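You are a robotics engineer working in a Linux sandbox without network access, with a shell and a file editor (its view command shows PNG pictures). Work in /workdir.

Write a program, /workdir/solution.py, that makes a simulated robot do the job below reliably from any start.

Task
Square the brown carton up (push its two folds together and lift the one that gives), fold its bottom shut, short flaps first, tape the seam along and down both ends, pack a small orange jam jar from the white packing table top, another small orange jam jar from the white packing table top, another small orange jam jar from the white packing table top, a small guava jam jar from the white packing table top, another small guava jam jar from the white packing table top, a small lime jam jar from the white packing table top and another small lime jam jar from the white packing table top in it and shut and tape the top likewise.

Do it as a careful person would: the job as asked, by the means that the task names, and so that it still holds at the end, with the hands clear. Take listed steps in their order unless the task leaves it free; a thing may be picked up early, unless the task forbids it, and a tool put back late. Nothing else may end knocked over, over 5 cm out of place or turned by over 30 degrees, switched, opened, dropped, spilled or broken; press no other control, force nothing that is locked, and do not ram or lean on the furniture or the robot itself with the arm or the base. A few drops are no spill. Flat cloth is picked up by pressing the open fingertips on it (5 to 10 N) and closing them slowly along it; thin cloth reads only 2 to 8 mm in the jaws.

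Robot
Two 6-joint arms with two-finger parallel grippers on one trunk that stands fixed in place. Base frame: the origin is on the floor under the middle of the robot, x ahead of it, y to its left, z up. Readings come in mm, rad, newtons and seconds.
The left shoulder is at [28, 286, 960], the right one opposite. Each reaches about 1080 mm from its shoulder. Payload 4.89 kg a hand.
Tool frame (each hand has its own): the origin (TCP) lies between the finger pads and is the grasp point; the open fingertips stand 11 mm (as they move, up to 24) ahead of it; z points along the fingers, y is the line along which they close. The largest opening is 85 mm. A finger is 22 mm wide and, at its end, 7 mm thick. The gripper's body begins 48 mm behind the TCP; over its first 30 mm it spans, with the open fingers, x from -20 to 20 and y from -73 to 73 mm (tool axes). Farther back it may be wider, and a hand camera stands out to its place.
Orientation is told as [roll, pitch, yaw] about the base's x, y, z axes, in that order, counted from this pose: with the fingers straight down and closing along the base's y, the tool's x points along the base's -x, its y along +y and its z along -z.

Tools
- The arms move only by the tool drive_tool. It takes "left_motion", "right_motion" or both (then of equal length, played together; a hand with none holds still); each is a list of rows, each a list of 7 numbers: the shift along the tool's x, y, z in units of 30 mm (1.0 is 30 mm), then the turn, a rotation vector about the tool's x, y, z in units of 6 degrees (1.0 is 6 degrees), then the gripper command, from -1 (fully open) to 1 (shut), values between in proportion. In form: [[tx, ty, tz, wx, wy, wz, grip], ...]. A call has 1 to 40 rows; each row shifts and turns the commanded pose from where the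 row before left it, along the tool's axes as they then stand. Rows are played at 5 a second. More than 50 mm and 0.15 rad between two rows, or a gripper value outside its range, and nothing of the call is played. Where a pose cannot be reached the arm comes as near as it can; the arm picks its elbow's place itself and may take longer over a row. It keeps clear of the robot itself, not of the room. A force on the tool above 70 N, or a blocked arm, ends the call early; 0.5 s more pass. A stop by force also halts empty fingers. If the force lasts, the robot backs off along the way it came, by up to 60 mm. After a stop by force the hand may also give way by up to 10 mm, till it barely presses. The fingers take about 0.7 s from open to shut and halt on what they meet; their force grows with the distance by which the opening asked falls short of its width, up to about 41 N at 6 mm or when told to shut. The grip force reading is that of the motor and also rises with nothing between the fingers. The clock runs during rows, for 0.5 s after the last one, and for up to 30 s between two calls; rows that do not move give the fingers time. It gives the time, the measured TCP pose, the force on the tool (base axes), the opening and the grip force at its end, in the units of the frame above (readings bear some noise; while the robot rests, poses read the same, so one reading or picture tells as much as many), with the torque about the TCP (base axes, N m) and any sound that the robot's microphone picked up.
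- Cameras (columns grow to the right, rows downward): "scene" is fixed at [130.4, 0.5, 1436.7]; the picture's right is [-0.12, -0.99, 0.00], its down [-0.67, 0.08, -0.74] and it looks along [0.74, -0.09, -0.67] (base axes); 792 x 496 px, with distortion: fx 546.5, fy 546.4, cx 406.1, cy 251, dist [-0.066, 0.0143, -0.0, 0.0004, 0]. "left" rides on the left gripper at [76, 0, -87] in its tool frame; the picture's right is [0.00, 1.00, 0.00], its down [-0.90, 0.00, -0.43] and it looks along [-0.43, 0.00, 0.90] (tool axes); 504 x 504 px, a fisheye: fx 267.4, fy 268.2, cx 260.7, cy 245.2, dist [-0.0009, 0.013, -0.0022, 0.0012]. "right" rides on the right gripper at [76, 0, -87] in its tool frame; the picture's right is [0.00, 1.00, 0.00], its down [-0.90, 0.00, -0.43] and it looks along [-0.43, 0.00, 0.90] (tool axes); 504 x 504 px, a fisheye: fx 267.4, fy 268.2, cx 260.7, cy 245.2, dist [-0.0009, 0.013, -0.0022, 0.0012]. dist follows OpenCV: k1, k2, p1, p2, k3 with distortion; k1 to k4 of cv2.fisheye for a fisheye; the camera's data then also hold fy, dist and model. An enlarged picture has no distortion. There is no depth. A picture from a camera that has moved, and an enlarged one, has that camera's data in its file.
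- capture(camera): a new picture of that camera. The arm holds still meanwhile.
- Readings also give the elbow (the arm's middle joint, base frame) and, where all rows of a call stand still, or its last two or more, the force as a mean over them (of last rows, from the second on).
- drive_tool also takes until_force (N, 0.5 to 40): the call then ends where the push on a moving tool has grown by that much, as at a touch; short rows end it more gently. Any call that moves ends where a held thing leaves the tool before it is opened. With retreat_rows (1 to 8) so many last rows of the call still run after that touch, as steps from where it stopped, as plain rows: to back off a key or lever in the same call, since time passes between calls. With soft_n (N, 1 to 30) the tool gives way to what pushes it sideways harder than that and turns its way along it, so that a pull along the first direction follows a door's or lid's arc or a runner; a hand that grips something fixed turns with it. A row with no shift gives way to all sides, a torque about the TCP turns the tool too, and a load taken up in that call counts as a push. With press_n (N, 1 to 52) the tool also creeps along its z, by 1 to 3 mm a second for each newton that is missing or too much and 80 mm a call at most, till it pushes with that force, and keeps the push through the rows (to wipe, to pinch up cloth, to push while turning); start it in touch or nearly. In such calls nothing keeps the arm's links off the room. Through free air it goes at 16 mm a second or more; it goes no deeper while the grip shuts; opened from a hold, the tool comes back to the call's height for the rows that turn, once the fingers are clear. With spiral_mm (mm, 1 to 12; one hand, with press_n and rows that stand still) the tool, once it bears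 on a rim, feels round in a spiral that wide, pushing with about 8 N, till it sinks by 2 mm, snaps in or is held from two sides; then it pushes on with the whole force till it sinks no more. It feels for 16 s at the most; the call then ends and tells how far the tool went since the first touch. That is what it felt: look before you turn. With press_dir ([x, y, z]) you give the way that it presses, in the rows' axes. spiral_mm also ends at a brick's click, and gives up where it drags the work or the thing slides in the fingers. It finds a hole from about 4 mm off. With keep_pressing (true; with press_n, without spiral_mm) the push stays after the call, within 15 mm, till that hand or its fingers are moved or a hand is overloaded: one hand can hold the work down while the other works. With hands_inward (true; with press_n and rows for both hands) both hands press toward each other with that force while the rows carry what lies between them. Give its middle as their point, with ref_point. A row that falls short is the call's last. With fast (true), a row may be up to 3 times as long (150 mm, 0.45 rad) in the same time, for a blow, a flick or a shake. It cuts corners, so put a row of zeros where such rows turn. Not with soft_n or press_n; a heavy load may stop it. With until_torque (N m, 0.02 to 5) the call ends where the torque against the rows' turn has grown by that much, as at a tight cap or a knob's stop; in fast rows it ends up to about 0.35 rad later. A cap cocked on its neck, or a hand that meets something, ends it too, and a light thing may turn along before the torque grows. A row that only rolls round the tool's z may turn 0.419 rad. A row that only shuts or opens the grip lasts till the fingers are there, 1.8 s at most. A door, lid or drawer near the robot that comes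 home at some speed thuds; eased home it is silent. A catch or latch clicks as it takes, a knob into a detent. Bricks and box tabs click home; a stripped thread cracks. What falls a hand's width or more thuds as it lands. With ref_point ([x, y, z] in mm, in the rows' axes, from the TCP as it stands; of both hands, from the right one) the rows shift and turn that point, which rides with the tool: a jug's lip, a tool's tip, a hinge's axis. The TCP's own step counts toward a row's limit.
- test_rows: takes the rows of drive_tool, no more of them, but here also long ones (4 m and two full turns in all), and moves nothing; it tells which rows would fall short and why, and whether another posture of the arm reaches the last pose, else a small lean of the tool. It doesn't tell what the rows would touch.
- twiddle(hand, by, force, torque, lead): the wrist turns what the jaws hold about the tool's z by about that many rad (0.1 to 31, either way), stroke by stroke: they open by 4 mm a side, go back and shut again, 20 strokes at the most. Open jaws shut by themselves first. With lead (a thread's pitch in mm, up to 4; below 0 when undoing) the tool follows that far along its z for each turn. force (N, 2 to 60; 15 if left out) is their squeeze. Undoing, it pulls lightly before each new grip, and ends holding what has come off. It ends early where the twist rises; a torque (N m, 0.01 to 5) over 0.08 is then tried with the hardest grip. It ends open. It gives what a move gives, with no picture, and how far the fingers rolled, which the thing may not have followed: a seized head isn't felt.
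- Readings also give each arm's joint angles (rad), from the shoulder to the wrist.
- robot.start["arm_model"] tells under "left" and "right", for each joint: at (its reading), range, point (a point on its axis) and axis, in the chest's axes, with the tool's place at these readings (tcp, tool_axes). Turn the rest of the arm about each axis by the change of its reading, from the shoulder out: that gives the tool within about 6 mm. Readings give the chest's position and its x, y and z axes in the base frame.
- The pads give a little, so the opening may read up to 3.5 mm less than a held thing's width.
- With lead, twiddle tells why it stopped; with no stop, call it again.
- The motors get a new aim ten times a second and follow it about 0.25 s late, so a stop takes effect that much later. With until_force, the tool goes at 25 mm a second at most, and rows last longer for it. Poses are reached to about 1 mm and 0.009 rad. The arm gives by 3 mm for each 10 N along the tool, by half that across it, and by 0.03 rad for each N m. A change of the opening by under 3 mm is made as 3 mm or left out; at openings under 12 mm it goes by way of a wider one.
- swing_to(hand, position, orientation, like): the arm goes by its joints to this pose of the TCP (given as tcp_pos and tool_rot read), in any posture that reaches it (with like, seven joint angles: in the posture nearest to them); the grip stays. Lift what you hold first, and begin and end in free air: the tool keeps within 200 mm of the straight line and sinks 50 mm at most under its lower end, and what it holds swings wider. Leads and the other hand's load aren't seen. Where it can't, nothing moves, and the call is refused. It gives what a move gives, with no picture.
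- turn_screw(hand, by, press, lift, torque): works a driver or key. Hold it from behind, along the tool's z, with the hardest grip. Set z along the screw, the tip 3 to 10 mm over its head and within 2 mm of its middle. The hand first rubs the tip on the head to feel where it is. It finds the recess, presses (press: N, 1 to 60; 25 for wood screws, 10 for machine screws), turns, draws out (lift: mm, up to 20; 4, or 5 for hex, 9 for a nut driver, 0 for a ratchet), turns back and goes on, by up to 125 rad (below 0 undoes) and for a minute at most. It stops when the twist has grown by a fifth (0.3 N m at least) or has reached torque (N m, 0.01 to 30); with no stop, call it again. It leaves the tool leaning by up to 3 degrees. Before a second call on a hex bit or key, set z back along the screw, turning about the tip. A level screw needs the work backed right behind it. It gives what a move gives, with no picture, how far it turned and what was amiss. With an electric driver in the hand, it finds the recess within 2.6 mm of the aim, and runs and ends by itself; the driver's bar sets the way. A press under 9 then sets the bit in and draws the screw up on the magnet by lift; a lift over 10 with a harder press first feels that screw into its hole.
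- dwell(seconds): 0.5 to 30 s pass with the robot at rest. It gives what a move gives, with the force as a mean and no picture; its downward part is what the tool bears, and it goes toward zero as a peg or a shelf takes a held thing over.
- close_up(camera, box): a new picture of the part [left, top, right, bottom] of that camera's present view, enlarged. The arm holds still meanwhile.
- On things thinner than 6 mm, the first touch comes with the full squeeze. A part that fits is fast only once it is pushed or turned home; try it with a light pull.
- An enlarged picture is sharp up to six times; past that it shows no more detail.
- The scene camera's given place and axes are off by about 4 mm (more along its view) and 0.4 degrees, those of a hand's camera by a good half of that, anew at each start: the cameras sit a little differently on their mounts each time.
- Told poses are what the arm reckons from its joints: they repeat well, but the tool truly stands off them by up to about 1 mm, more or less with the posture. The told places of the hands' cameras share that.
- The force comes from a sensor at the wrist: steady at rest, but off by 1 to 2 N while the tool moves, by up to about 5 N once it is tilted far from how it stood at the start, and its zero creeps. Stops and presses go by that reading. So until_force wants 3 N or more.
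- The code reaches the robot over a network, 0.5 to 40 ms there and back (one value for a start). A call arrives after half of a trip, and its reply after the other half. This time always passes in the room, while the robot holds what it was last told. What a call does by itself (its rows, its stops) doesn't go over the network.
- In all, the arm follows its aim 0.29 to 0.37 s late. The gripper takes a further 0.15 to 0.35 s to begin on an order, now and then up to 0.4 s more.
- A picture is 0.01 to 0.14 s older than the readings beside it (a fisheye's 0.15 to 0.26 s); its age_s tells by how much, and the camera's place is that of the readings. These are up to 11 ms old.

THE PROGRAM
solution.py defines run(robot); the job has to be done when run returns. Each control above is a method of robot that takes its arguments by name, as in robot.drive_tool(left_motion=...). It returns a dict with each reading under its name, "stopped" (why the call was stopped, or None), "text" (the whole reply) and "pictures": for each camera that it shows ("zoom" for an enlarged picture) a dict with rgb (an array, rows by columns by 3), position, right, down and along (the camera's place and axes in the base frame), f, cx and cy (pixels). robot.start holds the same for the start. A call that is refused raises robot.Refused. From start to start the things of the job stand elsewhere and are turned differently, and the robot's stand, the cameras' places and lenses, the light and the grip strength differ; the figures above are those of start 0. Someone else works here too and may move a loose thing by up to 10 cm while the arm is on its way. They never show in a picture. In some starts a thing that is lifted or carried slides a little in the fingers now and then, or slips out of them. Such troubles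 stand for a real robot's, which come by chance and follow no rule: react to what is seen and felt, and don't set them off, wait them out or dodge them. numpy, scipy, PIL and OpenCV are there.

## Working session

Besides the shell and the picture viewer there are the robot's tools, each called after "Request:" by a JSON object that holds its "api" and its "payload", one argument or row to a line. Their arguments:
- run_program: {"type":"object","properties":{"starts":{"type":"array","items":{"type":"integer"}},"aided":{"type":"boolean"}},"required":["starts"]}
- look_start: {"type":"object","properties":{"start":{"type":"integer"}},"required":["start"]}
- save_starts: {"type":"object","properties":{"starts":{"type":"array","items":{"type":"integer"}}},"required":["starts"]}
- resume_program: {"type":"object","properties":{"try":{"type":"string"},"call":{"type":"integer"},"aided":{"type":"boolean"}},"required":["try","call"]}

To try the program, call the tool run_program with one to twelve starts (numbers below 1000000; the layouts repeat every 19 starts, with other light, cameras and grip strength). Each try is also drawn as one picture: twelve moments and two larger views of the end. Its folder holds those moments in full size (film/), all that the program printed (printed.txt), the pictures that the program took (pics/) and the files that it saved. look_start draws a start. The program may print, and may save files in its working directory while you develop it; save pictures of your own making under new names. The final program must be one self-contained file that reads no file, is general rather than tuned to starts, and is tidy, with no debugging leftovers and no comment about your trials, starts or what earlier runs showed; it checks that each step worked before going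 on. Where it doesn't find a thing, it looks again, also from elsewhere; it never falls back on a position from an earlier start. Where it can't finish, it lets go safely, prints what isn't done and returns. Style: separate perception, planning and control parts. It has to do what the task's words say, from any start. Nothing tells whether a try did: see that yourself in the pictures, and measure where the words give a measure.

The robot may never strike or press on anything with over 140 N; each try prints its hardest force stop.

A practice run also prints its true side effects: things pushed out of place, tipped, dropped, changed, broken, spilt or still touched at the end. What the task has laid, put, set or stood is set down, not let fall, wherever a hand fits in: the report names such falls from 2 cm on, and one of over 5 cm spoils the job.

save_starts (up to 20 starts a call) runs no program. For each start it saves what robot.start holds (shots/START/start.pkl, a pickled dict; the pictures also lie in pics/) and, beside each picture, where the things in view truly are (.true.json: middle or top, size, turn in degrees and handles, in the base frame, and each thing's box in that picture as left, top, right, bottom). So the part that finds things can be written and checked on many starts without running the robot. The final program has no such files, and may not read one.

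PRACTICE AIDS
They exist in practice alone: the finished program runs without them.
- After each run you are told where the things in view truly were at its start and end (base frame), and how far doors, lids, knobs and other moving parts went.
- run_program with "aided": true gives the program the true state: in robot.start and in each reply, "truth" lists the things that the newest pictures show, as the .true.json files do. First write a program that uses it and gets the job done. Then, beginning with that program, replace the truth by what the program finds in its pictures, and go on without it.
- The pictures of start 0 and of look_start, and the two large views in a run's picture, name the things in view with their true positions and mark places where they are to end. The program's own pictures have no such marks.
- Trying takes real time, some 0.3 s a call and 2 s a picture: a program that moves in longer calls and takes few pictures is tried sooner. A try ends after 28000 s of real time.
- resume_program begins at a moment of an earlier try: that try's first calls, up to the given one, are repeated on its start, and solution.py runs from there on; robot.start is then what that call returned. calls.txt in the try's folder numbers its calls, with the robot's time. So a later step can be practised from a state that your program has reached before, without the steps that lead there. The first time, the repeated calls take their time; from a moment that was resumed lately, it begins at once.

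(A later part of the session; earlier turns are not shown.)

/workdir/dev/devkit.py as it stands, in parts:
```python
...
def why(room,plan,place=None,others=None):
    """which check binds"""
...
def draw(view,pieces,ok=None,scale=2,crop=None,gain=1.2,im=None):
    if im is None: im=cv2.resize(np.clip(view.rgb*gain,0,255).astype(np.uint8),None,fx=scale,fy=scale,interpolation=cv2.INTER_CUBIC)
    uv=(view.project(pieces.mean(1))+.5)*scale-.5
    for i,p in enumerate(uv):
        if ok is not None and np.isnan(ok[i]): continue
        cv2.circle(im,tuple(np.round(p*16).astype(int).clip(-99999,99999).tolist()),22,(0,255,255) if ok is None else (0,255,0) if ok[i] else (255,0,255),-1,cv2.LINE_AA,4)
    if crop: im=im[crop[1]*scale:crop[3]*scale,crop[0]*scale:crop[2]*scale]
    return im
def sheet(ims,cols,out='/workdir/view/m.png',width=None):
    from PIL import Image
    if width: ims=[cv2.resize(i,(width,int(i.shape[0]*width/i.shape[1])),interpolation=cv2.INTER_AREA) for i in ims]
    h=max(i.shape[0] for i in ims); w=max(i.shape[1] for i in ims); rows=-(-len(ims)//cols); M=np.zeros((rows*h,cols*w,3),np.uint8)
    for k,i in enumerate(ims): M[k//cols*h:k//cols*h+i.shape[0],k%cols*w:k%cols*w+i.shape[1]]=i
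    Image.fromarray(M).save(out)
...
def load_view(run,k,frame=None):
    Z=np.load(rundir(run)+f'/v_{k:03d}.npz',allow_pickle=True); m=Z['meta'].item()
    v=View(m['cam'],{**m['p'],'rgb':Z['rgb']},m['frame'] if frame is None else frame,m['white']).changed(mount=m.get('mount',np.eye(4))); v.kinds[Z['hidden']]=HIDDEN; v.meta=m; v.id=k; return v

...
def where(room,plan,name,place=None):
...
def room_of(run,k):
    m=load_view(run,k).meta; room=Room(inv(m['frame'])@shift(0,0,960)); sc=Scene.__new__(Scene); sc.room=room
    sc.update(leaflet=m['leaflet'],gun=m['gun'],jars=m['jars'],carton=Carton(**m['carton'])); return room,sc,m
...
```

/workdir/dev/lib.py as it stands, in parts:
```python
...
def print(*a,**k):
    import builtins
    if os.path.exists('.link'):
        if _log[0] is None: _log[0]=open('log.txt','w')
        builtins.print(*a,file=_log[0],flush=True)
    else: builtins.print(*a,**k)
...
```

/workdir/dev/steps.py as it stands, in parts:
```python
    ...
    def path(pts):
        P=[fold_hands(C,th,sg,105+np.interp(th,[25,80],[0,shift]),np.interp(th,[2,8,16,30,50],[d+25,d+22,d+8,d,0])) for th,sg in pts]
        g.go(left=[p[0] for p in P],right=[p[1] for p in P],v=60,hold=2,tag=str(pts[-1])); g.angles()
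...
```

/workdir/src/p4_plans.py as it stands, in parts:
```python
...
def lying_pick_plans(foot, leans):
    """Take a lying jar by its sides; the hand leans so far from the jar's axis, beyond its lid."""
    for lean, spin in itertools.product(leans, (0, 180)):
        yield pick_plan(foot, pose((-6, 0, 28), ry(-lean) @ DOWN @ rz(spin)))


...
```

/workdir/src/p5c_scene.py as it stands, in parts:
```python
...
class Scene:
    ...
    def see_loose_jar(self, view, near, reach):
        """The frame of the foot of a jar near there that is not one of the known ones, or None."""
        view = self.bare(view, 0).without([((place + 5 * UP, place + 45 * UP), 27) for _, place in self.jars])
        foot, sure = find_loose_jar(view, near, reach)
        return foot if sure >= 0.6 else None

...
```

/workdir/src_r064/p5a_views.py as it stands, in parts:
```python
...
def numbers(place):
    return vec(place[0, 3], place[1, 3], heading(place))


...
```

```bash
cd /workdir && cat src/p4b_layout.py src/p6b_mover.py
```

```text
# ----------------------------------------------------------------------------
# Planning: where on the table each stage takes place
# ----------------------------------------------------------------------------

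def roomiest(choices, stages, enough=12.0):
    """The first choice that leaves every stage enough margin, else about the one whose tightest stage has the most.

    The stages that have ruled out most choices for their time are tried first."""
    choice, most = None, -30.0
    spent, ruled = np.arange(len(stages)) * 1e-6, np.ones(len(stages))
    for candidate in choices:
        least = np.inf
        for i in np.argsort(spent / ruled):
            spent[i] -= time.process_time()
            least = min(least, stages[i](candidate))
            spent[i] += time.process_time()
            if least < min(most + 1.5, enough):
                ruled[i] += 1
                break
        else:
            choice, most = candidate, least
            if most >= enough:
                break
    return choice, most


def apart(a, b):
    """How unlike two places on the table are, in mm; a degree counts as two."""
    return np.linalg.norm(a[:2, 3] - b[:2, 3]) + 2 * abs(wrap(heading(a) - heading(b)))


class Layout:
    """Places are frames on the table under the carton's middle, with x along the seam and away from the robot."""

    def __init__(self, room):
        self.room = room

    def places(self, angle, jars=()):
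        """Places along the table's front: first those before the robot, off these jars, with the seam at this angle to its gaze."""
        found = []
        for turned, u, back in itertools.product(range(-50, 31, 10), range(220, 521, 30), (0, 20, 45, 70, 95, 120)):
            direction = heading(self.room.chest) + angle + turned
            v = np.abs(rz(direction)[1, :2]) @ OUTSIDE - 6 + back
            aside = apply(inv(self.room.chest), (u, v, 0))[1]
            crowding = max([270 - np.linalg.norm(jar - (u, v, 0)) for jar in jars] + [0])
            found.append((abs(turned) * 3 + abs(aside) / 2 + abs(back - 20) + 2 * crowding, pose((u, v, 0), rz(direction))))
        return [place for _, place in sorted(found, key=lambda f: f[0])]

    def place_for(self, stages, enough, jars=()):
        """The first place that leaves these stages enough margin, else the best one, made better in small steps."""
        def borne(place):
            return apply(place, BOX_OUTLINE)[:, 1].min() + 20

        stages = [borne, *stages]
        place, margin = roomiest(self.places(60, jars), stages, enough)
        for size in (12, 8, 5):
            if place is not None and margin < enough:
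                steps = sorted(itertools.product((0, -size, size), repeat=3), key=np.linalg.norm)
                place, margin = roomiest([shift(u, v) @ place @ turn(rz(a / 3)) for u, v, a in steps], stages, enough)
        return place, margin

    def stage(self, plans, *gone):
        plans, room = list(plans), self.room.without('carton', *gone)
        return lambda place: room.best(plans, place)[1]

    def closing(self, carton, opened, gun, *gone):
        """The stages of folding and taping the upper end of this carton, which stands at the origin."""
        room = self.room.without('carton', *gone)
        short, left, right = (list(plans(carton.top, opened)) for plans in (short_flap_plans, left_flap_plans, right_flap_plans))
        pick, tape = gun_plan(gun), tape_plan(carton.top, GUN_GRIP)
        bare, hold, join = room.without(*room.solids), right[0].until('hold'), tape.until('join')

        def past_holder(place):
            return bare.margin(join, place, room.resting(hold, place))

        def in_turns(place):
            press, first = room.best(left, place, room.resting(room.best(short, place)[0].until('bridge'), place))
            holder, second = room.best(right, place, room.resting(press.until('press'), place))
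            on, aside = (room.resting(holder.until(name), place) for name in ('hold', 'aside'))
            beside = room.including(carton=carton.but(place=place, upper=SHUT).solids())
            return min(first, second, beside.margin(pick, others=on) + 3, bare.margin(join, place, on), bare.margin(tape, place, aside))

        return [lambda place: self.room.clearance(apply(place, BOX_OUTLINE + (0, 0, FLAP_END))) - 5,
                self.stage([tape], 'gun', *gone), past_holder, *[self.stage(plans, *gone) for plans in (right, left, short)], in_turns]

    def holding(self, pitch):
        return [self.stage(Carry(np.eye(4), np.eye(4), (pitch, pitch)).plans(h)) for h in HANDS]

    def picking(self, carton, jar):
        """The stage of taking the jar at this place while the open carton stands near."""
        room = self.room.without('carton', 'jars')
        plans = [plan for plan in pick_plans(jar, JAR_LEANS) if room.margin(plan) > 7]
        bare = room.without(*room.solids)
        return lambda place: bare.including(carton=carton.but(place=place).solids()).best(plans)[1] if plans else Room.AMPLE

    def bottom_place(self, lying, corner, gun):
        """Where to fold and tape the bottom of the squared carton; the right hand reaches even if it stands askew."""
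        carton = Carton(np.eye(4))
        right = self.stage(right_flap_plans(carton.top, 0))
        stages = [*self.closing(carton, 0, gun), lambda place: right(place @ turn(rz(8))) + 8, *self.holding(0),
                  lambda place: self.standing(lying, place, corner)[1]]
        return self.place_for(stages, 10.0)

    def top_place(self, gun, jars):
        """Where to pack the carton and to fold and tape its top."""
        carton = Carton(np.eye(4), upper=(-SPREAD_REST,) * 4, lower=SHUT)
        spreads = [self.stage(spread_plans(carton.top, pair)) for pair in SPREAD_PAIRS]
        packs = [self.stage(pack_plans(carton.top, slot), 'jars') for slot in JAR_SLOTS]
        picks = [self.picking(carton, jar) for jar in jars]
        stages = [*self.closing(carton, SPREAD_REST, gun, 'jars'), *spreads, *self.holding(180), *packs, *picks]
        return self.place_for(stages, 7.0, jars)

    def standing(self, lying, place, corner):
        """The best way to stand the carton at place, either way round, and its margin."""
        choices = [(plan, goal) for goal in (place, place @ turn(rz(180))) for plan in stand_plans(lying, goal, corner)]

        @functools.cache
        def swept(i):
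            return self.room.clearance(np.vstack([apply(M, TUBE_OUTLINE) for M in stand_way(lying, choices[i][1])[1:]]))

        half = len(choices) // 2
        best, margin = roomiest(range(len(choices)), [lambda i: swept(i // half * half), lambda i: self.room.margin(choices[i][0]),
                                                      lambda i: self.room.parking(choices[i][0])[1]], Room.AMPLE)
        return choices[best or 0][0], margin

    def squaring_place(self, flat):
        """Where to square the flat carton; it stays if there is room."""
        def borne(goal):
            return apply(goal, [(-LONG / 2, -50, 0), (LONG / 2 + WIDE, -50, 0)])[:, 1].min() + 10

        def free(goal):
            return min((self.room.clearance(apply(blend(flat, goal, s), FLAT_OUTLINE)) + 8) / s - 8 for s in (0.2, 0.4, 0.7, 1))

        def slid(goal):
            return Room.AMPLE if goal is flat else self.room.best(slide_plans(flat, goal))[1]

        def pinched(goal):
            return max(min(self.room.parking(plan, goal)[1], self.room.without('carton').margin(plan, goal)) for plan in pinches)

        def midway(v, angle):
            row = grid(range(250, 411, 4), v, 0)
            fingers, edges = (self.room.clearance(row[:, None] + part @ rz(angle).T) for part in (FOLD_FINGERS, FLAT_OUTLINE))
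            room = np.minimum(fingers, edges + 5).clip(max=18) - np.abs(row[:, 0] - flat[0, 3]) / 200
            return pose(row[room.argmax()], rz(angle))

        squared = Carton(shift(square_shift(90)), None, 85)
        pinches = [plan.until('reach') for plan in stand_plans(squared.lying, np.eye(4))]
        goals = sorted((midway(v, a) for v in range(70, 251, 10) for a in range(-48, 31, 6)), key=lambda goal: apart(flat, goal))
        return roomiest([flat, *goals], [borne, free, self.stage(square_plans(np.eye(4))), slid, pinched], 4.0)

    def carrying(self, carry):
        """The plan of both hands for one lift, and its margin."""
        plan = Plan.beside(*[self.room.best(carry.plans(h))[0] for h in HANDS])
        return plan, min(self.room.clearance(carry.swept()), self.room.margin(plan))

    def turning(self, start, pitch, goal):
        """The next lift on the way from start, at this pitch, to upright at goal; it passes a place with room to tip."""
        def lifts(between, way):
            stops = [(start, 0), (between, 0), (between, way), (between, 2 * way), (goal, 2 * way)]
            return [Carry(a, b, (p, q)) for (a, p), (b, q) in zip(stops, stops[1:])]

        def margin(carry):
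            swept = self.room.clearance(carry.swept())
            return swept if swept < -20 else self.carrying(carry)[1]

        if abs(pitch) == 180:
            return Carry(start, goal, (pitch, pitch))
        if pitch:
            near = [start] + sorted(self.places(25), key=lambda place: apart(start, place))[:40]
            choices = [Carry(start, place, (pitch, 2 * pitch)) for place in [goal] + near]
            return roomiest(choices, [margin], min(2.0, margin(Carry(goal, goal, (180, 180))) - 3))[0]
        choices = (lifts(*c) for c in itertools.product([start] + self.places(25), (-90, 90)))
        enough = min(5.0, margin(Carry(start, start, (0, 0))), margin(Carry(goal, goal, (180, 180)))) - 2
        steps, least = roomiest(choices, [lambda steps, i=i: margin(steps[i]) for i in (2, 1, 0, 3)], enough)
        if steps is None:
            return None
        direct = Carry(start, steps[1].goal, steps[1].pitches)
        return direct if margin(direct) > min(least, enough) - 1 or steps[0].goal is start else steps[0]

    def gun_spot(self, gun):
        """The nearest place to which the gun can be dragged so that the hand has room at its handle."""
        def free(goal):
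            return self.room.clearance(np.vstack([apply(blend(gun, goal, s), GUN_OUTLINE) for s in (0.15, 0.3, 0.5, 0.75, 1)]), 'gun') + 17

        hub = apply(gun, GUN_HUB)
        goals = [pose(hub + (u, v, 0), rz(a)) @ shift(*-hub) @ gun for u, v, a in grid(*[range(-120, 121, 30)] * 2, range(-90, 91, 15))]
        goal, _ = roomiest(sorted(goals, key=lambda goal: apart(gun, goal)),
                           [lambda goal: apply(goal, GUN_HUB)[:2].min() - 50, free, lambda goal: self.room.margin(gun_plan(goal)),
                            lambda goal: self.room.best(drag_plans(gun, goal))[1]], 4.0)
        if goal is None:
            raise Trouble('there is no room to drag the gun')
        return goal

    def jar_spot(self, grip, near):
        """Plans to put the held jar on a free spot: standing if the grip allows it, else lying with its lid to the hand.

        It can be taken from straight above there, or so that it can be stood up."""
        stands = grip[2, 2] < -0.5

        def feet(spot):
            return [pose(spot, rz(angle)) @ (np.eye(4) if stands else JAR_LYING) for angle in range(0, 360, 30)]

        def putting(spot):
            chosen = [foot for foot in feet(spot) if stands or self.room.best(lying_pick_plans(foot, RIGHTING))[1] > 3]
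            return put_plans(chosen, grip, 75, ('table',))

        solids = list(itertools.chain(*self.room.without('table').solids.values()))
        spots = sorted(grid(range(420, 721, 30), range(50, 291, 30), 0), key=lambda p: np.linalg.norm(p - near))
        spot, _ = roomiest(spots, [lambda p: min(solid.distance(p + 26 * UP) for solid in solids) - 55,
                                   lambda p: self.room.best(pick_plans(p, (0,)))[1], lambda p: self.room.best(putting(p))[1]], 7.0)
        if spot is None:
            raise Trouble('there is no free spot for a jar')
        return putting(spot)

    def easiest_pick(self, places, others, first):
        """Of the jars at these places, the one that the hand takes with the least lean, and its plan."""
        best = None, None, -np.inf
        ways = [(lean, False) for lean in JAR_LEANS] + [(lean, True) for lean in (30, -30, 45, -45, 60, -60)]
        for (lean, backward), place in itertools.product(ways, places):
            room = self.room.including(jars=jar_solids([other for other in others if other is not place]))
            plan, margin = room.best(pick_plans(place, [lean], first, backward))
            if margin > best[2] + 1:
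                best = place, plan, margin
            if best[2] > 3:
                break
        return best


# ----------------------------------------------------------------------------
# Control: moving through free air
# ----------------------------------------------------------------------------

class Mover:
    """Chooses among a step's variants and brings the hands to their start."""

    LEAST = -6.0

    def __init__(self, hands, room):
        self.hands, self.room = hands, room

    def joints(self, hand, at=None):
        return self.room.arms[hand].joints([self.hands.aim(hand) if at is None else at])[0][0]

    def others(self):
        return {h: (self.joints(h), self.hands.gap(h)) for h in HANDS}

    def choose(self, plans, what, busy=False):
        """The best variant; a hand that has no part in it makes way, unless it is busy."""
        plan, margin = self.room.best(plans, others=self.others())
        if margin < self.room.AMPLE and not busy and len(plan.gaps) == 1:
            alone, free = self.room.best(plans)
            if free > margin + 1:
                self.make_way(alone)
                plan, margin = self.room.best(plans, others=self.others())
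        if margin < self.LEAST:
            raise Trouble(f'there is no room to {what}')
        return plan

    def park(self, hand, joints):
        joints = np.r_[joints[:5], self.joints(hand)[5] / 2][None]
        if self.room.margins({hand: joints}, {hand: 85}, self.hands.held, (), self.others())[0] < 0:
            raise Stopped('there is no room to park a hand')
        self.travel({hand: self.room.arms[hand].chain(joints)[0][0]})

    def make_way(self, plan):
        """Park the hand that has no part in this plan clear of it; if the other one bars its way, that goes first."""
        idle = OTHER[next(iter(plan.gaps))]
        parked = self.room.parking(plan)[0] if len(plan.gaps) == 1 else Arm.PARKINGS[1]
        try:
            self.park(idle, parked)
        except Stopped:
            self.park(OTHER[idle], Arm.PARKINGS[2])
            self.park(idle, parked)

    def travel(self, poses, gaps=None):
        """Go to these poses through free air, and set the openings on the way; if stopped, go by another way."""
        gaps = gaps or {}
        widest = {h: max(self.hands.gap(h), gaps.get(h, 0)) for h in HANDS}
        for attempt in range(3):
            start, goal = {h: self.joints(h) for h in poses}, {h: self.joints(h, M) for h, M in poses.items()}
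            way = Route(self.room, start, goal, widest, self.hands.held, self.others()).find(attempt)
            if way is None:
                break
            self.hands.opening.update(gaps)
            with contextlib.suppress(Stopped):
                self.hands.follow({h: [*self.room.arms[h].chain(way[:-1, i])[0], poses[h]] for i, h in enumerate(poses)})
                return self.hands.settle(poses)
        raise Stopped('there is no free way for the arms')

    def withdraw(self, level):
        """After a mishap: draw both hands back from whatever they were at; above this level they go straight up."""
        for h in HANDS:
            if self.room.margins({h: self.joints(h)[None]}, {h: self.hands.gap(h)}, self.hands.held)[0] < 20:
                back = self.hands.pose(h) @ shift(z=-30 * (self.hands.pose(h)[2, 3] < level))
                with contextlib.suppress(Stopped):
                    self.hands.move({h: [shift(z=8) @ back, shift(z=85) @ back]}, guard=12)

    def begin(self, plans, what, busy=False):
        """Bring the hands to the start of the best variant that is in reach, and return it."""
        plans, cleared = list(plans), busy
        for _ in range(min(len(plans), 4)):
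            plan = self.choose(plans, what, busy)
            gaps = {h: gap for h, gap in plan.gaps.items() if h not in self.hands.held}
            with contextlib.suppress(Stopped):
                try:
                    self.travel(plan.start, gaps)
                except Stopped:
                    if cleared:
                        raise
                    cleared = True
                    self.make_way(plan)
                    self.travel(plan.start, gaps)
                if self.hands.reaches(plan):
                    return plan
            plans.remove(plan)
        raise Trouble(f'the arms do not reach to {what}')

    def look(self, targets, roll=0, distance=340.0, sources=None):
        """Bring these hands to where their cameras see these points, rolled by about that much from now.

        Each looks from the side of its own shoulder, or of its point in sources."""
        sources = sources or {h: arm.place for h, arm in self.room.arms.items()}
        poses, others = {}, {h: state for h, state in self.others().items() if h not in targets}
        for h, target in targets.items():
            plans = look_plans(h, target, sources[h], self.hands.aim(h) @ turn(rz(roll)), distance)
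            for plan in plans:
                plan.held = self.hands.held
            plan, margin = self.room.best(plans, others=others)
            if margin > 0:
                poses[h] = plan.start[h]
                others = {**others, h: (self.joints(h, poses[h]), 85)}
        if poses:
            with contextlib.suppress(Stopped):
                self.travel(poses)
```

```bash
cd /workdir && cat src/p2_room.py src/p1_model.py
```

```text
# ----------------------------------------------------------------------------
# Planning: the room that a motion has, and routes through free air
# ----------------------------------------------------------------------------

class Plan:
    """Named strokes of one hand or both; its first stroke is a start in free air."""

    def __init__(self, gaps, touch=(), held=None, **notes):
        self.gaps, self.touch, self.held, self.notes, self.strokes = gaps, touch, held or {}, notes, []

    def add(self, name, paths, **pace):
        self.strokes.append((name, {h: np.reshape(p, (-1, 4, 4)) for h, p in paths.items()}, pace))
        return self

    @property
    def start(self):
        return {h: p[0] for h, p in self.strokes[0][1].items()}

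    def beside(self, other):
        """This plan played together with a plan of the same strokes for the other hand."""
        plan = Plan({**self.gaps, **other.gaps}, self.touch, **self.notes)
        plan.strokes = [(name, {**a, **b}, pace) for (name, a, pace), (_, b, _) in zip(self.strokes, other.strokes)]
        return plan

    def until(self, name):
        """This plan without what comes after the strokes of that name."""
        plan = Plan(self.gaps, self.touch, self.held, **self.notes)
        plan.strokes = self.strokes[:1 + max(i for i, stroke in enumerate(self.strokes) if stroke[0] == name)]
        return plan

    def frames(self):
        """The poses of the hands at every waypoint."""
        rows = {h: [p] for h, p in self.start.items()}
        for _, paths, _ in self.strokes[1:]:
            for i in range(max(map(len, paths.values()))):
                for h, row in rows.items():
                    row.append(paths[h][min(i, len(paths[h]) - 1)] if h in paths else row[-1])
        return {h: np.array(row) for h, row in rows.items()}


class Room:
    """What the arms have to keep clear of; margins are mm beyond the least clearance."""

    AMPLE = 15.0
    ALONG = np.linspace(0, 1, 7)[:, None]
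    FIRST_HAND, FIRST_FINGER = 8, 12
    LINK_PAD, HAND_PAD = 12.0, 8.0

    def __init__(self, chest):
        self.solids = {}
        self.place_robot(chest)

    def place_robot(self, chest):
        self.chest, self.arms = chest, {h: Arm(h, chest) for h in HANDS}

    def margins(self, joints, gaps, held, touch=(), others=None):
        """Margin at every row of joint angles; hands and what they hold may meet the solids in touch.

        With 'hand' in touch, the hands may come close. others gives the joint angles and opening of a hand that stands still."""
        found, shapes = [], []
        for h, q in joints.items():
            ends, radii = self.shape(h, q, gaps[h], held)
            found.append(self.arms[h].own_margin(q, ends, radii - self.padding(radii)))
            shapes.append((ends, radii))
            points = ends[:, :, :1] + self.ALONG * (ends[:, :, 1:] - ends[:, :, :1])
            for name, solids in self.solids.items():
                last = None if name not in touch else self.FIRST_FINGER if name == 'table' else self.FIRST_HAND
                parts = slice(Arm.FIRST_MOVING, last)
                found += [(solid.distance(points[:, parts]).min(-1) - radii[parts]).min(-1) for solid in solids]
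        shapes += [self.shape(h, q[None], gap, held) for h, (q, gap) in (others or {}).items() if h not in joints]
        if len(shapes) == 2:
            found.append(self.spacing(*shapes, 'hand' in touch))
        return np.min(found, 0)

    def padding(self, radii):
        return np.where(np.arange(len(radii)) < self.FIRST_HAND, self.LINK_PAD, self.HAND_PAD)

    def shape(self, hand, q, gap, held):
        ends, radii = self.arms[hand].capsules(q, gap, held.get(hand, ()))
        return ends, radii + self.padding(radii)

    def spacing(self, first, second, close=False):
        """The margin between the shapes of the two arms; with close, they may come nearer, the hands within a few mm."""
        (a, ra), (b, rb) = first, second
        gaps = segment_gap(a[:, :, None, 0], a[:, :, None, 1], b[:, None, :, 0], b[:, None, :, 1]) - ra[:, None] - rb
        if close:
            hands = 6 * (gaps[:, self.FIRST_HAND:, self.FIRST_HAND:] + 2 * self.HAND_PAD)
            gaps += self.LINK_PAD
            gaps[:, self.FIRST_HAND:, self.FIRST_HAND:] = hands
        return gaps.min((1, 2))

    def without(self, *names):
        room = copy.copy(self)
        room.solids = {name: solids for name, solids in self.solids.items() if name not in names}
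        return room

    def including(self, **solids):
        room = copy.copy(self)
        room.solids = {**self.solids, **solids}
        return room

    def clearance(self, points, thing='carton'):
        """The margin of a set of points of a thing, or of each of several, from the other things on and round the table."""
        solids = itertools.chain(*self.without('table', thing).solids.values())
        return np.min([solid.distance(points).min(-1) for solid in solids], 0) - 5

    def margin(self, plan, place=None, others=None):
        """The least margin of a plan, moved to place if that is given."""
        joints, least = {}, np.inf
        for h, poses in plan.frames.items():
            joints[h], beyond = self.arms[h].joints(poses if place is None else place @ poses)
            least = min(least, -beyond.max() - 5)
            if np.abs(np.diff(joints[h], axis=0)).max(initial=0) > 2.0:
                return -500.0
        return least if least < -20 else min(least, self.margins(joints, plan.gaps, plan.held, plan.touch, others).min())

    def best(self, plans, place=None, others=None):
        """The first plan with ample margin, else the one with the most; and that margin."""
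        choice, most = None, -np.inf
        for plan in plans:
            margin = self.margin(plan, place, others)
            if margin > most:
                choice, most = plan, margin
            if most >= self.AMPLE:
                break
        return choice, min(most, self.AMPLE)

    def resting(self, plan, place=np.eye(4)):
        """The joint angles and openings with which a plan leaves its hands."""
        return {h: (self.arms[h].joints(place @ poses[-1:])[0][0], plan.gaps[h]) for h, poses in plan.frames.items()}

    def parking(self, plan, place=np.eye(4)):
        """Joint angles at which the hand that has no part in this plan is well out of its way, and the margin between the arms."""
        ((working, poses),) = plan.frames.items()
        poses = place @ np.vstack([poses, [shift(z=120) @ poses[0]]])
        swept = self.shape(working, self.arms[working].joints(poses)[0], plan.gaps[working], plan.held)
        choice, most = None, -np.inf
        for q in Arm.PARKINGS:
            margin = self.spacing(swept, self.shape(OTHER[working], q[None], 85, {})).min()
            if margin > most + 1:
                choice, most = q, margin
            if most >= 40:
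                break
        return choice, most


class Route:
    """A way through free air, found by growing a tree of joint angles from each of its ends."""

    WEIGHTS = vec(30, 30, 20, 12, 10, 4)          # a unit of length moves a hand by about 25 mm at most
    AMPLE, TRIALS = 10.0, 600

    def __init__(self, room, start, goal, gaps, held, others):
        self.arms, self.ends = [room.arms[h] for h in goal], np.array([[q[h] for h in goal] for q in (start, goal)])
        self.margins = lambda states: room.margins(dict(zip(goal, states.transpose(1, 0, 2))), gaps, held, (), others)
        self.at_ends = self.margins(self.ends)

    def length(self, a, b):
        return (np.abs(a - b) @ self.WEIGHTS).max(-1)

    def line(self, a, b):
        return np.linspace(a, b, int(self.length(a, b)) + 2)

    def advance(self, a, b):
        """The farthest state on the line from a to b that is freely reached; near the ends, less margin will do."""
        line = self.line(a, b)
        wanted = np.min([least - 3 + 3 * self.length(line, end) for least, end in zip(self.at_ends, self.ends)], 0)
        blocked = np.flatnonzero(self.margins(line) < np.minimum(wanted, self.AMPLE))
        return line[max(blocked[0] - 2, 0)] if len(blocked) else b

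    def sample(self, spread, chance):
        """A state that lies off the straight way by about spread, mostly higher."""
        shares = np.clip(chance.uniform(-0.4, 1.4) + chance.normal(size=(len(self.arms), 1)) * spread / 600, 0, 1)
        state = self.ends[0] + shares * (self.ends[1] - self.ends[0])
        for q, arm in zip(state, self.arms):
            moved = pose(spread * (chance.normal(size=3) * (0.5, 0.5, 0.4) + (0, 0, 0.6))) @ arm.chain(q[None])[0]
            q[:5] = arm.joints(moved)[0][0, :5] + chance.normal(size=5) * (0, 0, 0, 1, 1) * spread / 900
        return state

    def find(self, seed=0):
        """The states along the way, or None; with a seed, it is not the straight way."""
        chance, trees = np.random.default_rng(seed), [[[end]] for end in self.ends]
        for trial in range(20 * seed, self.TRIALS):
            target = self.sample(chance.uniform(30, min(60 + 6 * trial, 320)), chance) if trial else self.ends[1]
            for tree in trees[::-1] if trial % 2 else trees:
                near = min(tree, key=lambda branch: self.length(branch[-1], target))
                tree.append(near + [self.advance(near[-1], target)])
                met, target = tree[-1][-1] is target, tree[-1][-1]
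            if met:
                knots = trees[0][-1] + trees[1][-1][-2::-1]
                knots = knots if seed else self.shortened(knots)
                return np.vstack([self.line(a, b)[:-1] for a, b in zip(knots, knots[1:])] + [self.ends[1:]])
        return None

    def shortened(self, knots):
        if len(knots) < 3:
            return knots
        last = next((i for i in range(len(knots) - 1, 1, -1) if self.advance(knots[0], knots[i]) is knots[i]), 1)
        return knots[:1] + self.shortened(knots[last:])


# ----------------------------------------------------------------------------
# The robot's own shape and joints
# ----------------------------------------------------------------------------

FINGER = 11.0
CAMERA_AT = vec(76, 0, -87)
BEAM_AT, BEAM_HALF = shift(20, 0, -211), vec(140, 555, 49)        # the beam that bears the arms, from the chest


def tip_length(gap):
    """How far the fingertips stand ahead of the grasp point at this opening."""
    return float(np.interp(gap, [0, 30, 45, 60, 85], [24, 23.7, 22.3, 19, 11]))


class Solid:
    """A convex obstacle, bounded by planes."""

    def __init__(self, frame, low, high, cuts=()):
        planes = [(-np.eye(3)[i], -low[i]) for i in range(3)] + [(np.eye(3)[i], high[i]) for i in range(3)]
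        planes += [(unit(n), unit(n) @ p) for n, p in cuts]
        self.normals = np.array([frame[:3, :3] @ n for n, _ in planes])
        self.offsets = np.array([d for _, d in planes]) + self.normals @ frame[:3, 3]

    def distance(self, points):
        d = points @ self.normals.T - self.offsets
        return np.maximum(d.max(-1), np.linalg.norm(np.maximum(d[..., :6], 0), axis=-1))


class Arm:
    """Joints and bounding capsules of one arm; poses are given in the work frame."""

    UPPER, FORE, SIDE, DROP, TOOL = 425.0, 392.0, 134.0, 100.0, 242.0
    LIMITS = np.array([[-2.967, 2.967], [-1.658, 1.954], [0.035, 2.862], [-1.152, 4.764], [0.0, 2.967],
                       [-3.054, 3.054]])
    LINK_RADII = [62, 60, 52, 58, 41, 42, 41, 41, 40]
    HAND = [((0, -48, -62), (0, 48, -62), 23), ((40, 0, -110), (83, 0, -96), 19), ((-38, 0, -88), (-38, 0, -105), 19)]
    PARKINGS = [vec(swing, back, bend, bend + back, 1.57, 0) for swing, back, bend in (
        (0.2, 0, 1.7), (-0.1, 0, 1.7), (-0.4, 0, 1.7), (-0.7, 0, 1.7), (0.4, -0.3, 1.1), (0.7, -0.3, 1.0), (1.0, -0.3, 0.9))]
    FIRST_MOVING = 4
    SELF_PAIRS = np.array([(a, b) for a in range(6, 14) for b in range(3)] + [(a, 5) for a in range(9, 14)] + [(5, 0)])

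    def __init__(self, hand, chest):
        self.sign = 1.0 if hand == 'left' else -1.0
        self.chest = chest
        self.root = vec(60, 420 * self.sign, 0)
        self.beam = Solid(chest @ BEAM_AT, -BEAM_HALF, BEAM_HALF)
        self.mast = Solid(chest, (-120, -20, -162), (-80, 20, 560))

    @property
    def place(self):
        return apply(self.chest, self.root)

    def joints(self, poses):
        """Joint angles for tool poses, and by how many mm each pose lies out of reach."""
        M, s = inv(self.chest) @ np.asarray(poses), self.sign
        t = M[:, :3, 2]
        W = M[:, :3, 3] - self.TOOL * t - self.root
        r = np.hypot(W[:, 0], W[:, 1])
        az = np.arctan2(W[:, 1], W[:, 0]) + s * np.arcsin(np.minimum(1, self.SIDE / r))
        d, a = np.c_[np.cos(az), np.sin(az), 0 * az], np.c_[-np.sin(az), np.cos(az), 0 * az]
        q5 = np.arccos(np.clip(-s * (t * a).sum(1), -1, 1))
        ps = np.arctan2((t * d).sum(1), t[:, 2]) - np.pi / 2
        e = np.sin(ps)[:, None] * d + np.cos(ps)[:, None] * UP
        P = W - self.DROP * e
        x, z = (P * d).sum(1), P[:, 2]
        q3 = np.arccos(np.clip((x * x + z * z - self.UPPER ** 2 - self.FORE ** 2) / (2 * self.UPPER * self.FORE), -1, 1))
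        q2 = np.arctan2(x, z) - np.arctan2(self.FORE * np.sin(q3), self.UPPER + self.FORE * np.cos(q3))
        q4 = (q2 + q3 + np.pi / 2 - ps + 1.3) % (2 * np.pi) - 1.3
        q6 = np.arctan2(-s * (t * np.cross(-e, M[:, :3, 0])).sum(1), -(e * M[:, :3, 0]).sum(1))
        beyond = np.maximum(np.hypot(x, z) - self.UPPER - self.FORE, self.SIDE + 40 - r)
        return np.c_[-s * az, q2, q3, q4, q5, q6], beyond

    def chain(self, q):
        """Tool poses and the links' end points for rows of joint angles."""
        s, az = self.sign, -self.sign * q[:, 0]
        d, inward = np.c_[np.cos(az), np.sin(az), 0 * az], -s * np.c_[-np.sin(az), np.cos(az), 0 * az]

        def ray(angle):
            return np.sin(angle)[:, None] * d + np.cos(angle)[:, None] * UP

        B = self.root + 0 * d
        E = B + self.UPPER * ray(q[:, 1])
        W1 = E + self.FORE * ray(q[:, 1] + q[:, 2])
        ps = q[:, 1] + q[:, 2] - q[:, 3] + np.pi / 2
        e = ray(ps)
        t = np.sin(q[:, 4:5]) * ray(ps + np.pi / 2) + np.cos(q[:, 4:5]) * inward
        W2 = W1 + self.SIDE * inward
        W = W2 + self.DROP * e
        x = -e * np.cos(q[:, 5:6]) + s * np.cross(t, e) * np.sin(q[:, 5:6])
        M = np.tile(np.eye(4), (len(q), 1, 1))
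        M[:, :3] = np.stack([x, np.cross(t, x), t, W + self.TOOL * t], -1)
        links = np.array([(B - 130 * UP, B), (B, B + 150 * inward), (B + 138 * inward, E + 138 * inward),
                          (E + 150 * inward, E), (W2 - 55 * e, W2), (E + 7 * inward, W1 + 7 * inward),
                          (W1 - 10 * inward, W2), (W2 - 20 * e, W), (W - 20 * t, W + 122 * t)])
        return self.chest @ M, apply(self.chest, links.transpose(2, 0, 1, 3))

    def capsules(self, q, gap, held=()):
        """End points and radii: nine parts of the arm, three parts of the hand, two fingers, then what is held."""
        M, links = self.chain(q)
        fingers = [((0, k * (gap / 2 + 4), tip_length(gap) - 9), (0, k * (gap / 4 + 26), -40), 9) for k in (1, -1)]
        parts = self.HAND + fingers + list(held)
        ends = np.array([p[:2] for p in parts], float)
        hand = np.einsum('nij,ckj->ncki', M[:, :3, :3], ends) + M[:, None, None, :3, 3]
        return np.concatenate([links, hand], 1), np.array(self.LINK_RADII + [p[2] for p in parts], float)

    def own_margin(self, q, ends, radii):
        """Room in mm before the arm meets itself, its stand, a joint's end, its own axis or a stretched wrist."""
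        a, b = self.SELF_PAIRS.T
        body = segment_gap(ends[:, a, 0], ends[:, a, 1], ends[:, b, 0], ends[:, b, 1]) - radii[a] - radii[b]
        beam = self.beam.distance(ends[:, 6:]).min(-1) - radii[6:]
        mast = self.mast.distance(ends[:, 2:]).min(-1) - radii[2:]
        limit = np.minimum(q - self.LIMITS[:, 0], self.LIMITS[:, 1] - q).min(1)
        ahead = self.UPPER * np.sin(q[:, 1]) + self.FORE * np.sin(q[:, 1] + q[:, 2]) + self.DROP * np.cos(q[:, 1] + q[:, 2] - q[:, 3])
        return np.min([body.min(1) - 33, beam.min(1) - 22, mast.min(1) - 35, ahead - 115,
                       250 * (limit - 0.04), 250 * (q[:, 4] - 0.25)], 0)
```

```bash
cd /workdir && export OMP_NUM_THREADS=1 OPENBLAS_NUM_THREADS=1 && cat > dev/t_ly2.py <<'E'
import sys; sys.path.insert(0,'/workdir/dev')
from final import *
run='067_start88'
room,sc,m=room_of(run,82)
print('jars',m['jars'],'leaflet',numbers(m['leaflet']))
v=load_view(run,82)
foot=sc.see_loose_jar(v,vec(579,227,0),130) if hasattr(sc,'see_loose_jar') else None
print(foot)
for p,(lean,spin) in zip(lying_pick_plans(foot,RIGHTING+RELAYING),itertools.product(RIGHTING+RELAYING,(0,180))):
    print(lean,spin,why(room,p), where(room,p,'jars'), where(room,p,'leaflet'))
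sheet([draw(v,np.zeros((0,2,3)),scale=2)],1)
E
rm -f view/m.png; python dev/t_ly2.py; cat src/p5c_scene.py | sed -n 60,131p; cat dev/t_lean.py
```

```text
jars [('lime', array([582. , 297.8,   0. ])), ('lime', array([692.5, 293.2,   0. ])), ('guava', array([703.4, 180.7,   0. ]))] leaflet [461.9 372.6   6.8]
[[ -0.   -0.4  -0.9 564. ]
 [  0.   -0.9   0.4 237.5]
 [ -1.    0.    0.   21.5]
 [  0.    0.    0.    1. ]]
45 0 r carton -13 r jars0 reach:2 f2 -10 r leaflet0 start:0 knuck 56
45 180 r carton -13 r jars0 reach:2 f1 -10 r leaflet0 start:0 cam 40
55 0 r jars -10 r jars0 reach:2 f2 -10 r leaflet0 reach:2 knuck 64
55 180 r jars -10 r jars0 reach:2 f1 -10 r leaflet0 reach:2 cam 53
35 0 r lim3 -19 r jars0 reach:2 f2 -10 r leaflet0 start:0 w2 36
35 180 r lim3 -19 r jars0 reach:2 f1 -10 r leaflet0 start:0 cam 27
90 0 r jars -12 r jars0 reach:2 f2 -12 r leaflet0 reach:2 f2 79
90 180 r jars -12 r jars0 reach:2 f1 -12 r leaflet0 reach:2 f1 79
70 0 r jars -9 r jars0 reach:2 f2 -9 r leaflet0 reach:2 knuck 74
70 180 r jars -9 r jars0 reach:2 f1 -9 r leaflet0 reach:2 cam 73
110 0 r jars -14 r jars0 reach:2 f2 -14 r leaflet0 reach:2 f2 77
110 180 r jars -14 r jars0 reach:2 f1 -14 r leaflet0 reach:2 f1 77
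130 0 r jars -17 r jars0 reach:2 f2 -17 r leaflet0 reach:2 f2 76
130 180 r jars -17 r jars0 reach:2 f1 -17 r leaflet0 reach:2 f1 76
        if sure >= SURE:
            self.reframe(frame, views)
        return sure >= SURE

    def survey(self, views, loose):
        """Find everything afresh, with the table's height known to about loose; returns what is still in doubt."""
        frame, table = fit_table(views, loose)
        self.reframe(frame, views)
        leaflet, drawn = find_leaflet(views)
        close = [view for view in views if view.fisheye]
        carton, flat = find_carton(close, [Carton(pose((300, 180, 0)), None, 2)], (1.5, 1, 1, 1, 1), (170, 130, 45))
        gun, red = find_gun(close, pose((150, 200, 0), rz(90)), (150, 150, 90))
        self.update(leaflet=leaflet, carton=carton, gun=gun, jars=[])
        self.see_jars(close[-4:])
        doubts = [name for name, sure in dict(table=table, leaflet=drawn, carton=flat, gun=red).items() if sure < SURE]
        return doubts + ['jars'] * (len(self.jars) < len(JAR_ORDER))

    def calibrate(self, views, doubts):
        """Find how the cameras sit on their mounts, from the things that were found in these views beyond doubt."""
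        shapes = dict(gun=gun_shape(self.gun), carton=carton_shape(self.carton, (1.5, 1, 1, 1, 1)))
        shapes = [table_shape(0, 0.01)] + [shape for name, shape in shapes.items() if name not in doubts]
        self.mounts = fit_mounts(views, shapes + [lid_shape(place) for _, place in self.jars])
        return [view.changed(mount=self.mounts[view.camera]) for view in views]

    def see_carton(self, views, guesses, loose, least):
        """Find the carton, which should be about like one of the guesses; tells whether it was found at least so surely."""
        carton, sure = find_carton(views, guesses, loose)
        if sure >= least:
            self.update(carton=carton)
        return sure >= least

    def see_gun(self, views, guess, reach=(130, 130, 60)):
        gun, sure = find_gun(views, guess, reach)
        if sure >= SURE:
            self.update(gun=gun)
        return sure >= SURE

    def carton_stayed(self, views):
        carton, sure = fit_carton(views, self.carton, (1, 2, 2, 2, 2))
        return sure >= SURE and apart(carton.place, self.carton.place) < 10

    def bare(self, view, level):
        """The view less what the leaflet and the carton hide of the plane at this level, and less the gun."""
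        slope = pose(R=rx(np.degrees(np.arctan2(LEAFLET_SLOPE[2], LEAFLET_SLOPE[1]))))
        view = view.without(boxes=[(self.leaflet @ slope @ shift(y=150), (210, 150, 1)),
                                   *[(frame, vec(*half) + 3) for frame, half in self.carton.panels()]], level=level)
        return view if self.gun is None else view.without(boxes=[(self.gun @ shift(0, 0, 29), (158, 66, 30))])

    def see_loose_jar(self, view, near, reach):
        """The frame of the foot of a jar near there that is not one of the known ones, or None."""
        view = self.bare(view, 0).without([((place + 5 * UP, place + 45 * UP), 27) for _, place in self.jars])
        foot, sure = find_loose_jar(view, near, reach)
        return foot if sure >= 0.6 else None

    def forget(self, place):
        self.update(jars=[jar for jar in self.jars if np.linalg.norm(jar[1] - place) > LID_RADIUS])

    def see_jars(self, views):
        """Note the jars that show on the table, and forget those that plainly have gone; returns the former."""
        views = [self.bare(view, JAR_HEIGHT) for view in views]
        found = [(view, *jar) for view in views for jar in find_jars(view, (30, 15), (TABLE_SIZE[0] - 10, 450))]
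        hidden = []
        for kind, place in self.jars:
            rim = circle(place + JAR_HEIGHT * UP, LID_RADIUS, 12)[:, 0]
            plain = [view for view in views if view.close_to(place) and (view.kind(view.project(rim)) != HIDDEN).all()]
            found += [(view, kind, there) for view in plain for there, sure in [fit_lid(view, place)]
                      if sure > 0.7 and lid_kind(view, there) in (kind, None) and np.linalg.norm(there - place) < 6]
            hidden += [(kind, place)] * (not plain)
        found = [jar[1:] for jar in sorted(found, key=lambda jar: np.linalg.norm(jar[0].place - jar[2]))
                 if min(solid.distance(jar[2] + 10 * UP) for solid in self.room.solids['carton']) > 5]
        self.update(jars=distinct(found + hidden))
        return distinct(found)
import sys,time; sys.path.insert(0,'/workdir/dev')
import final
from final import *
P=builtins.print
for s in map(int,sys.argv[2:]):
  for lean in map(float,sys.argv[1].split(',')):
    final.HOLDER_LEAN=lean
    F,room,gun,flat,jars=truth_room(s); L=Layout(room); goal,_=L.squaring_place(flat); lying=Carton(goal@shift(115),None,85).lying
    out=[]
    for top in (0,1):
        place,m=L.top_place(gun,[p for _,p in jars]) if top else L.bottom_place(lying,85,gun)
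        c=Carton(np.eye(4),upper=(-SPREAD_REST,)*4,lower=SHUT) if top else Carton(np.eye(4))
        S=L.closing(c,SPREAD_REST*top,gun,*['jars']*top); hold=next(right_flap_plans(c.top,SPREAD_REST*top)).until('hold')
        out+=[f'{numbers(place).round(0)} m{m:.0f}',[round(float(st(place))) for st in S],pair_why(room,tape_plan(c.top,GUN_GRIP).until('join'),room.resting(hold,place)['right'][0],place),'|']
    P(s,lean,*out,flush=True)
```

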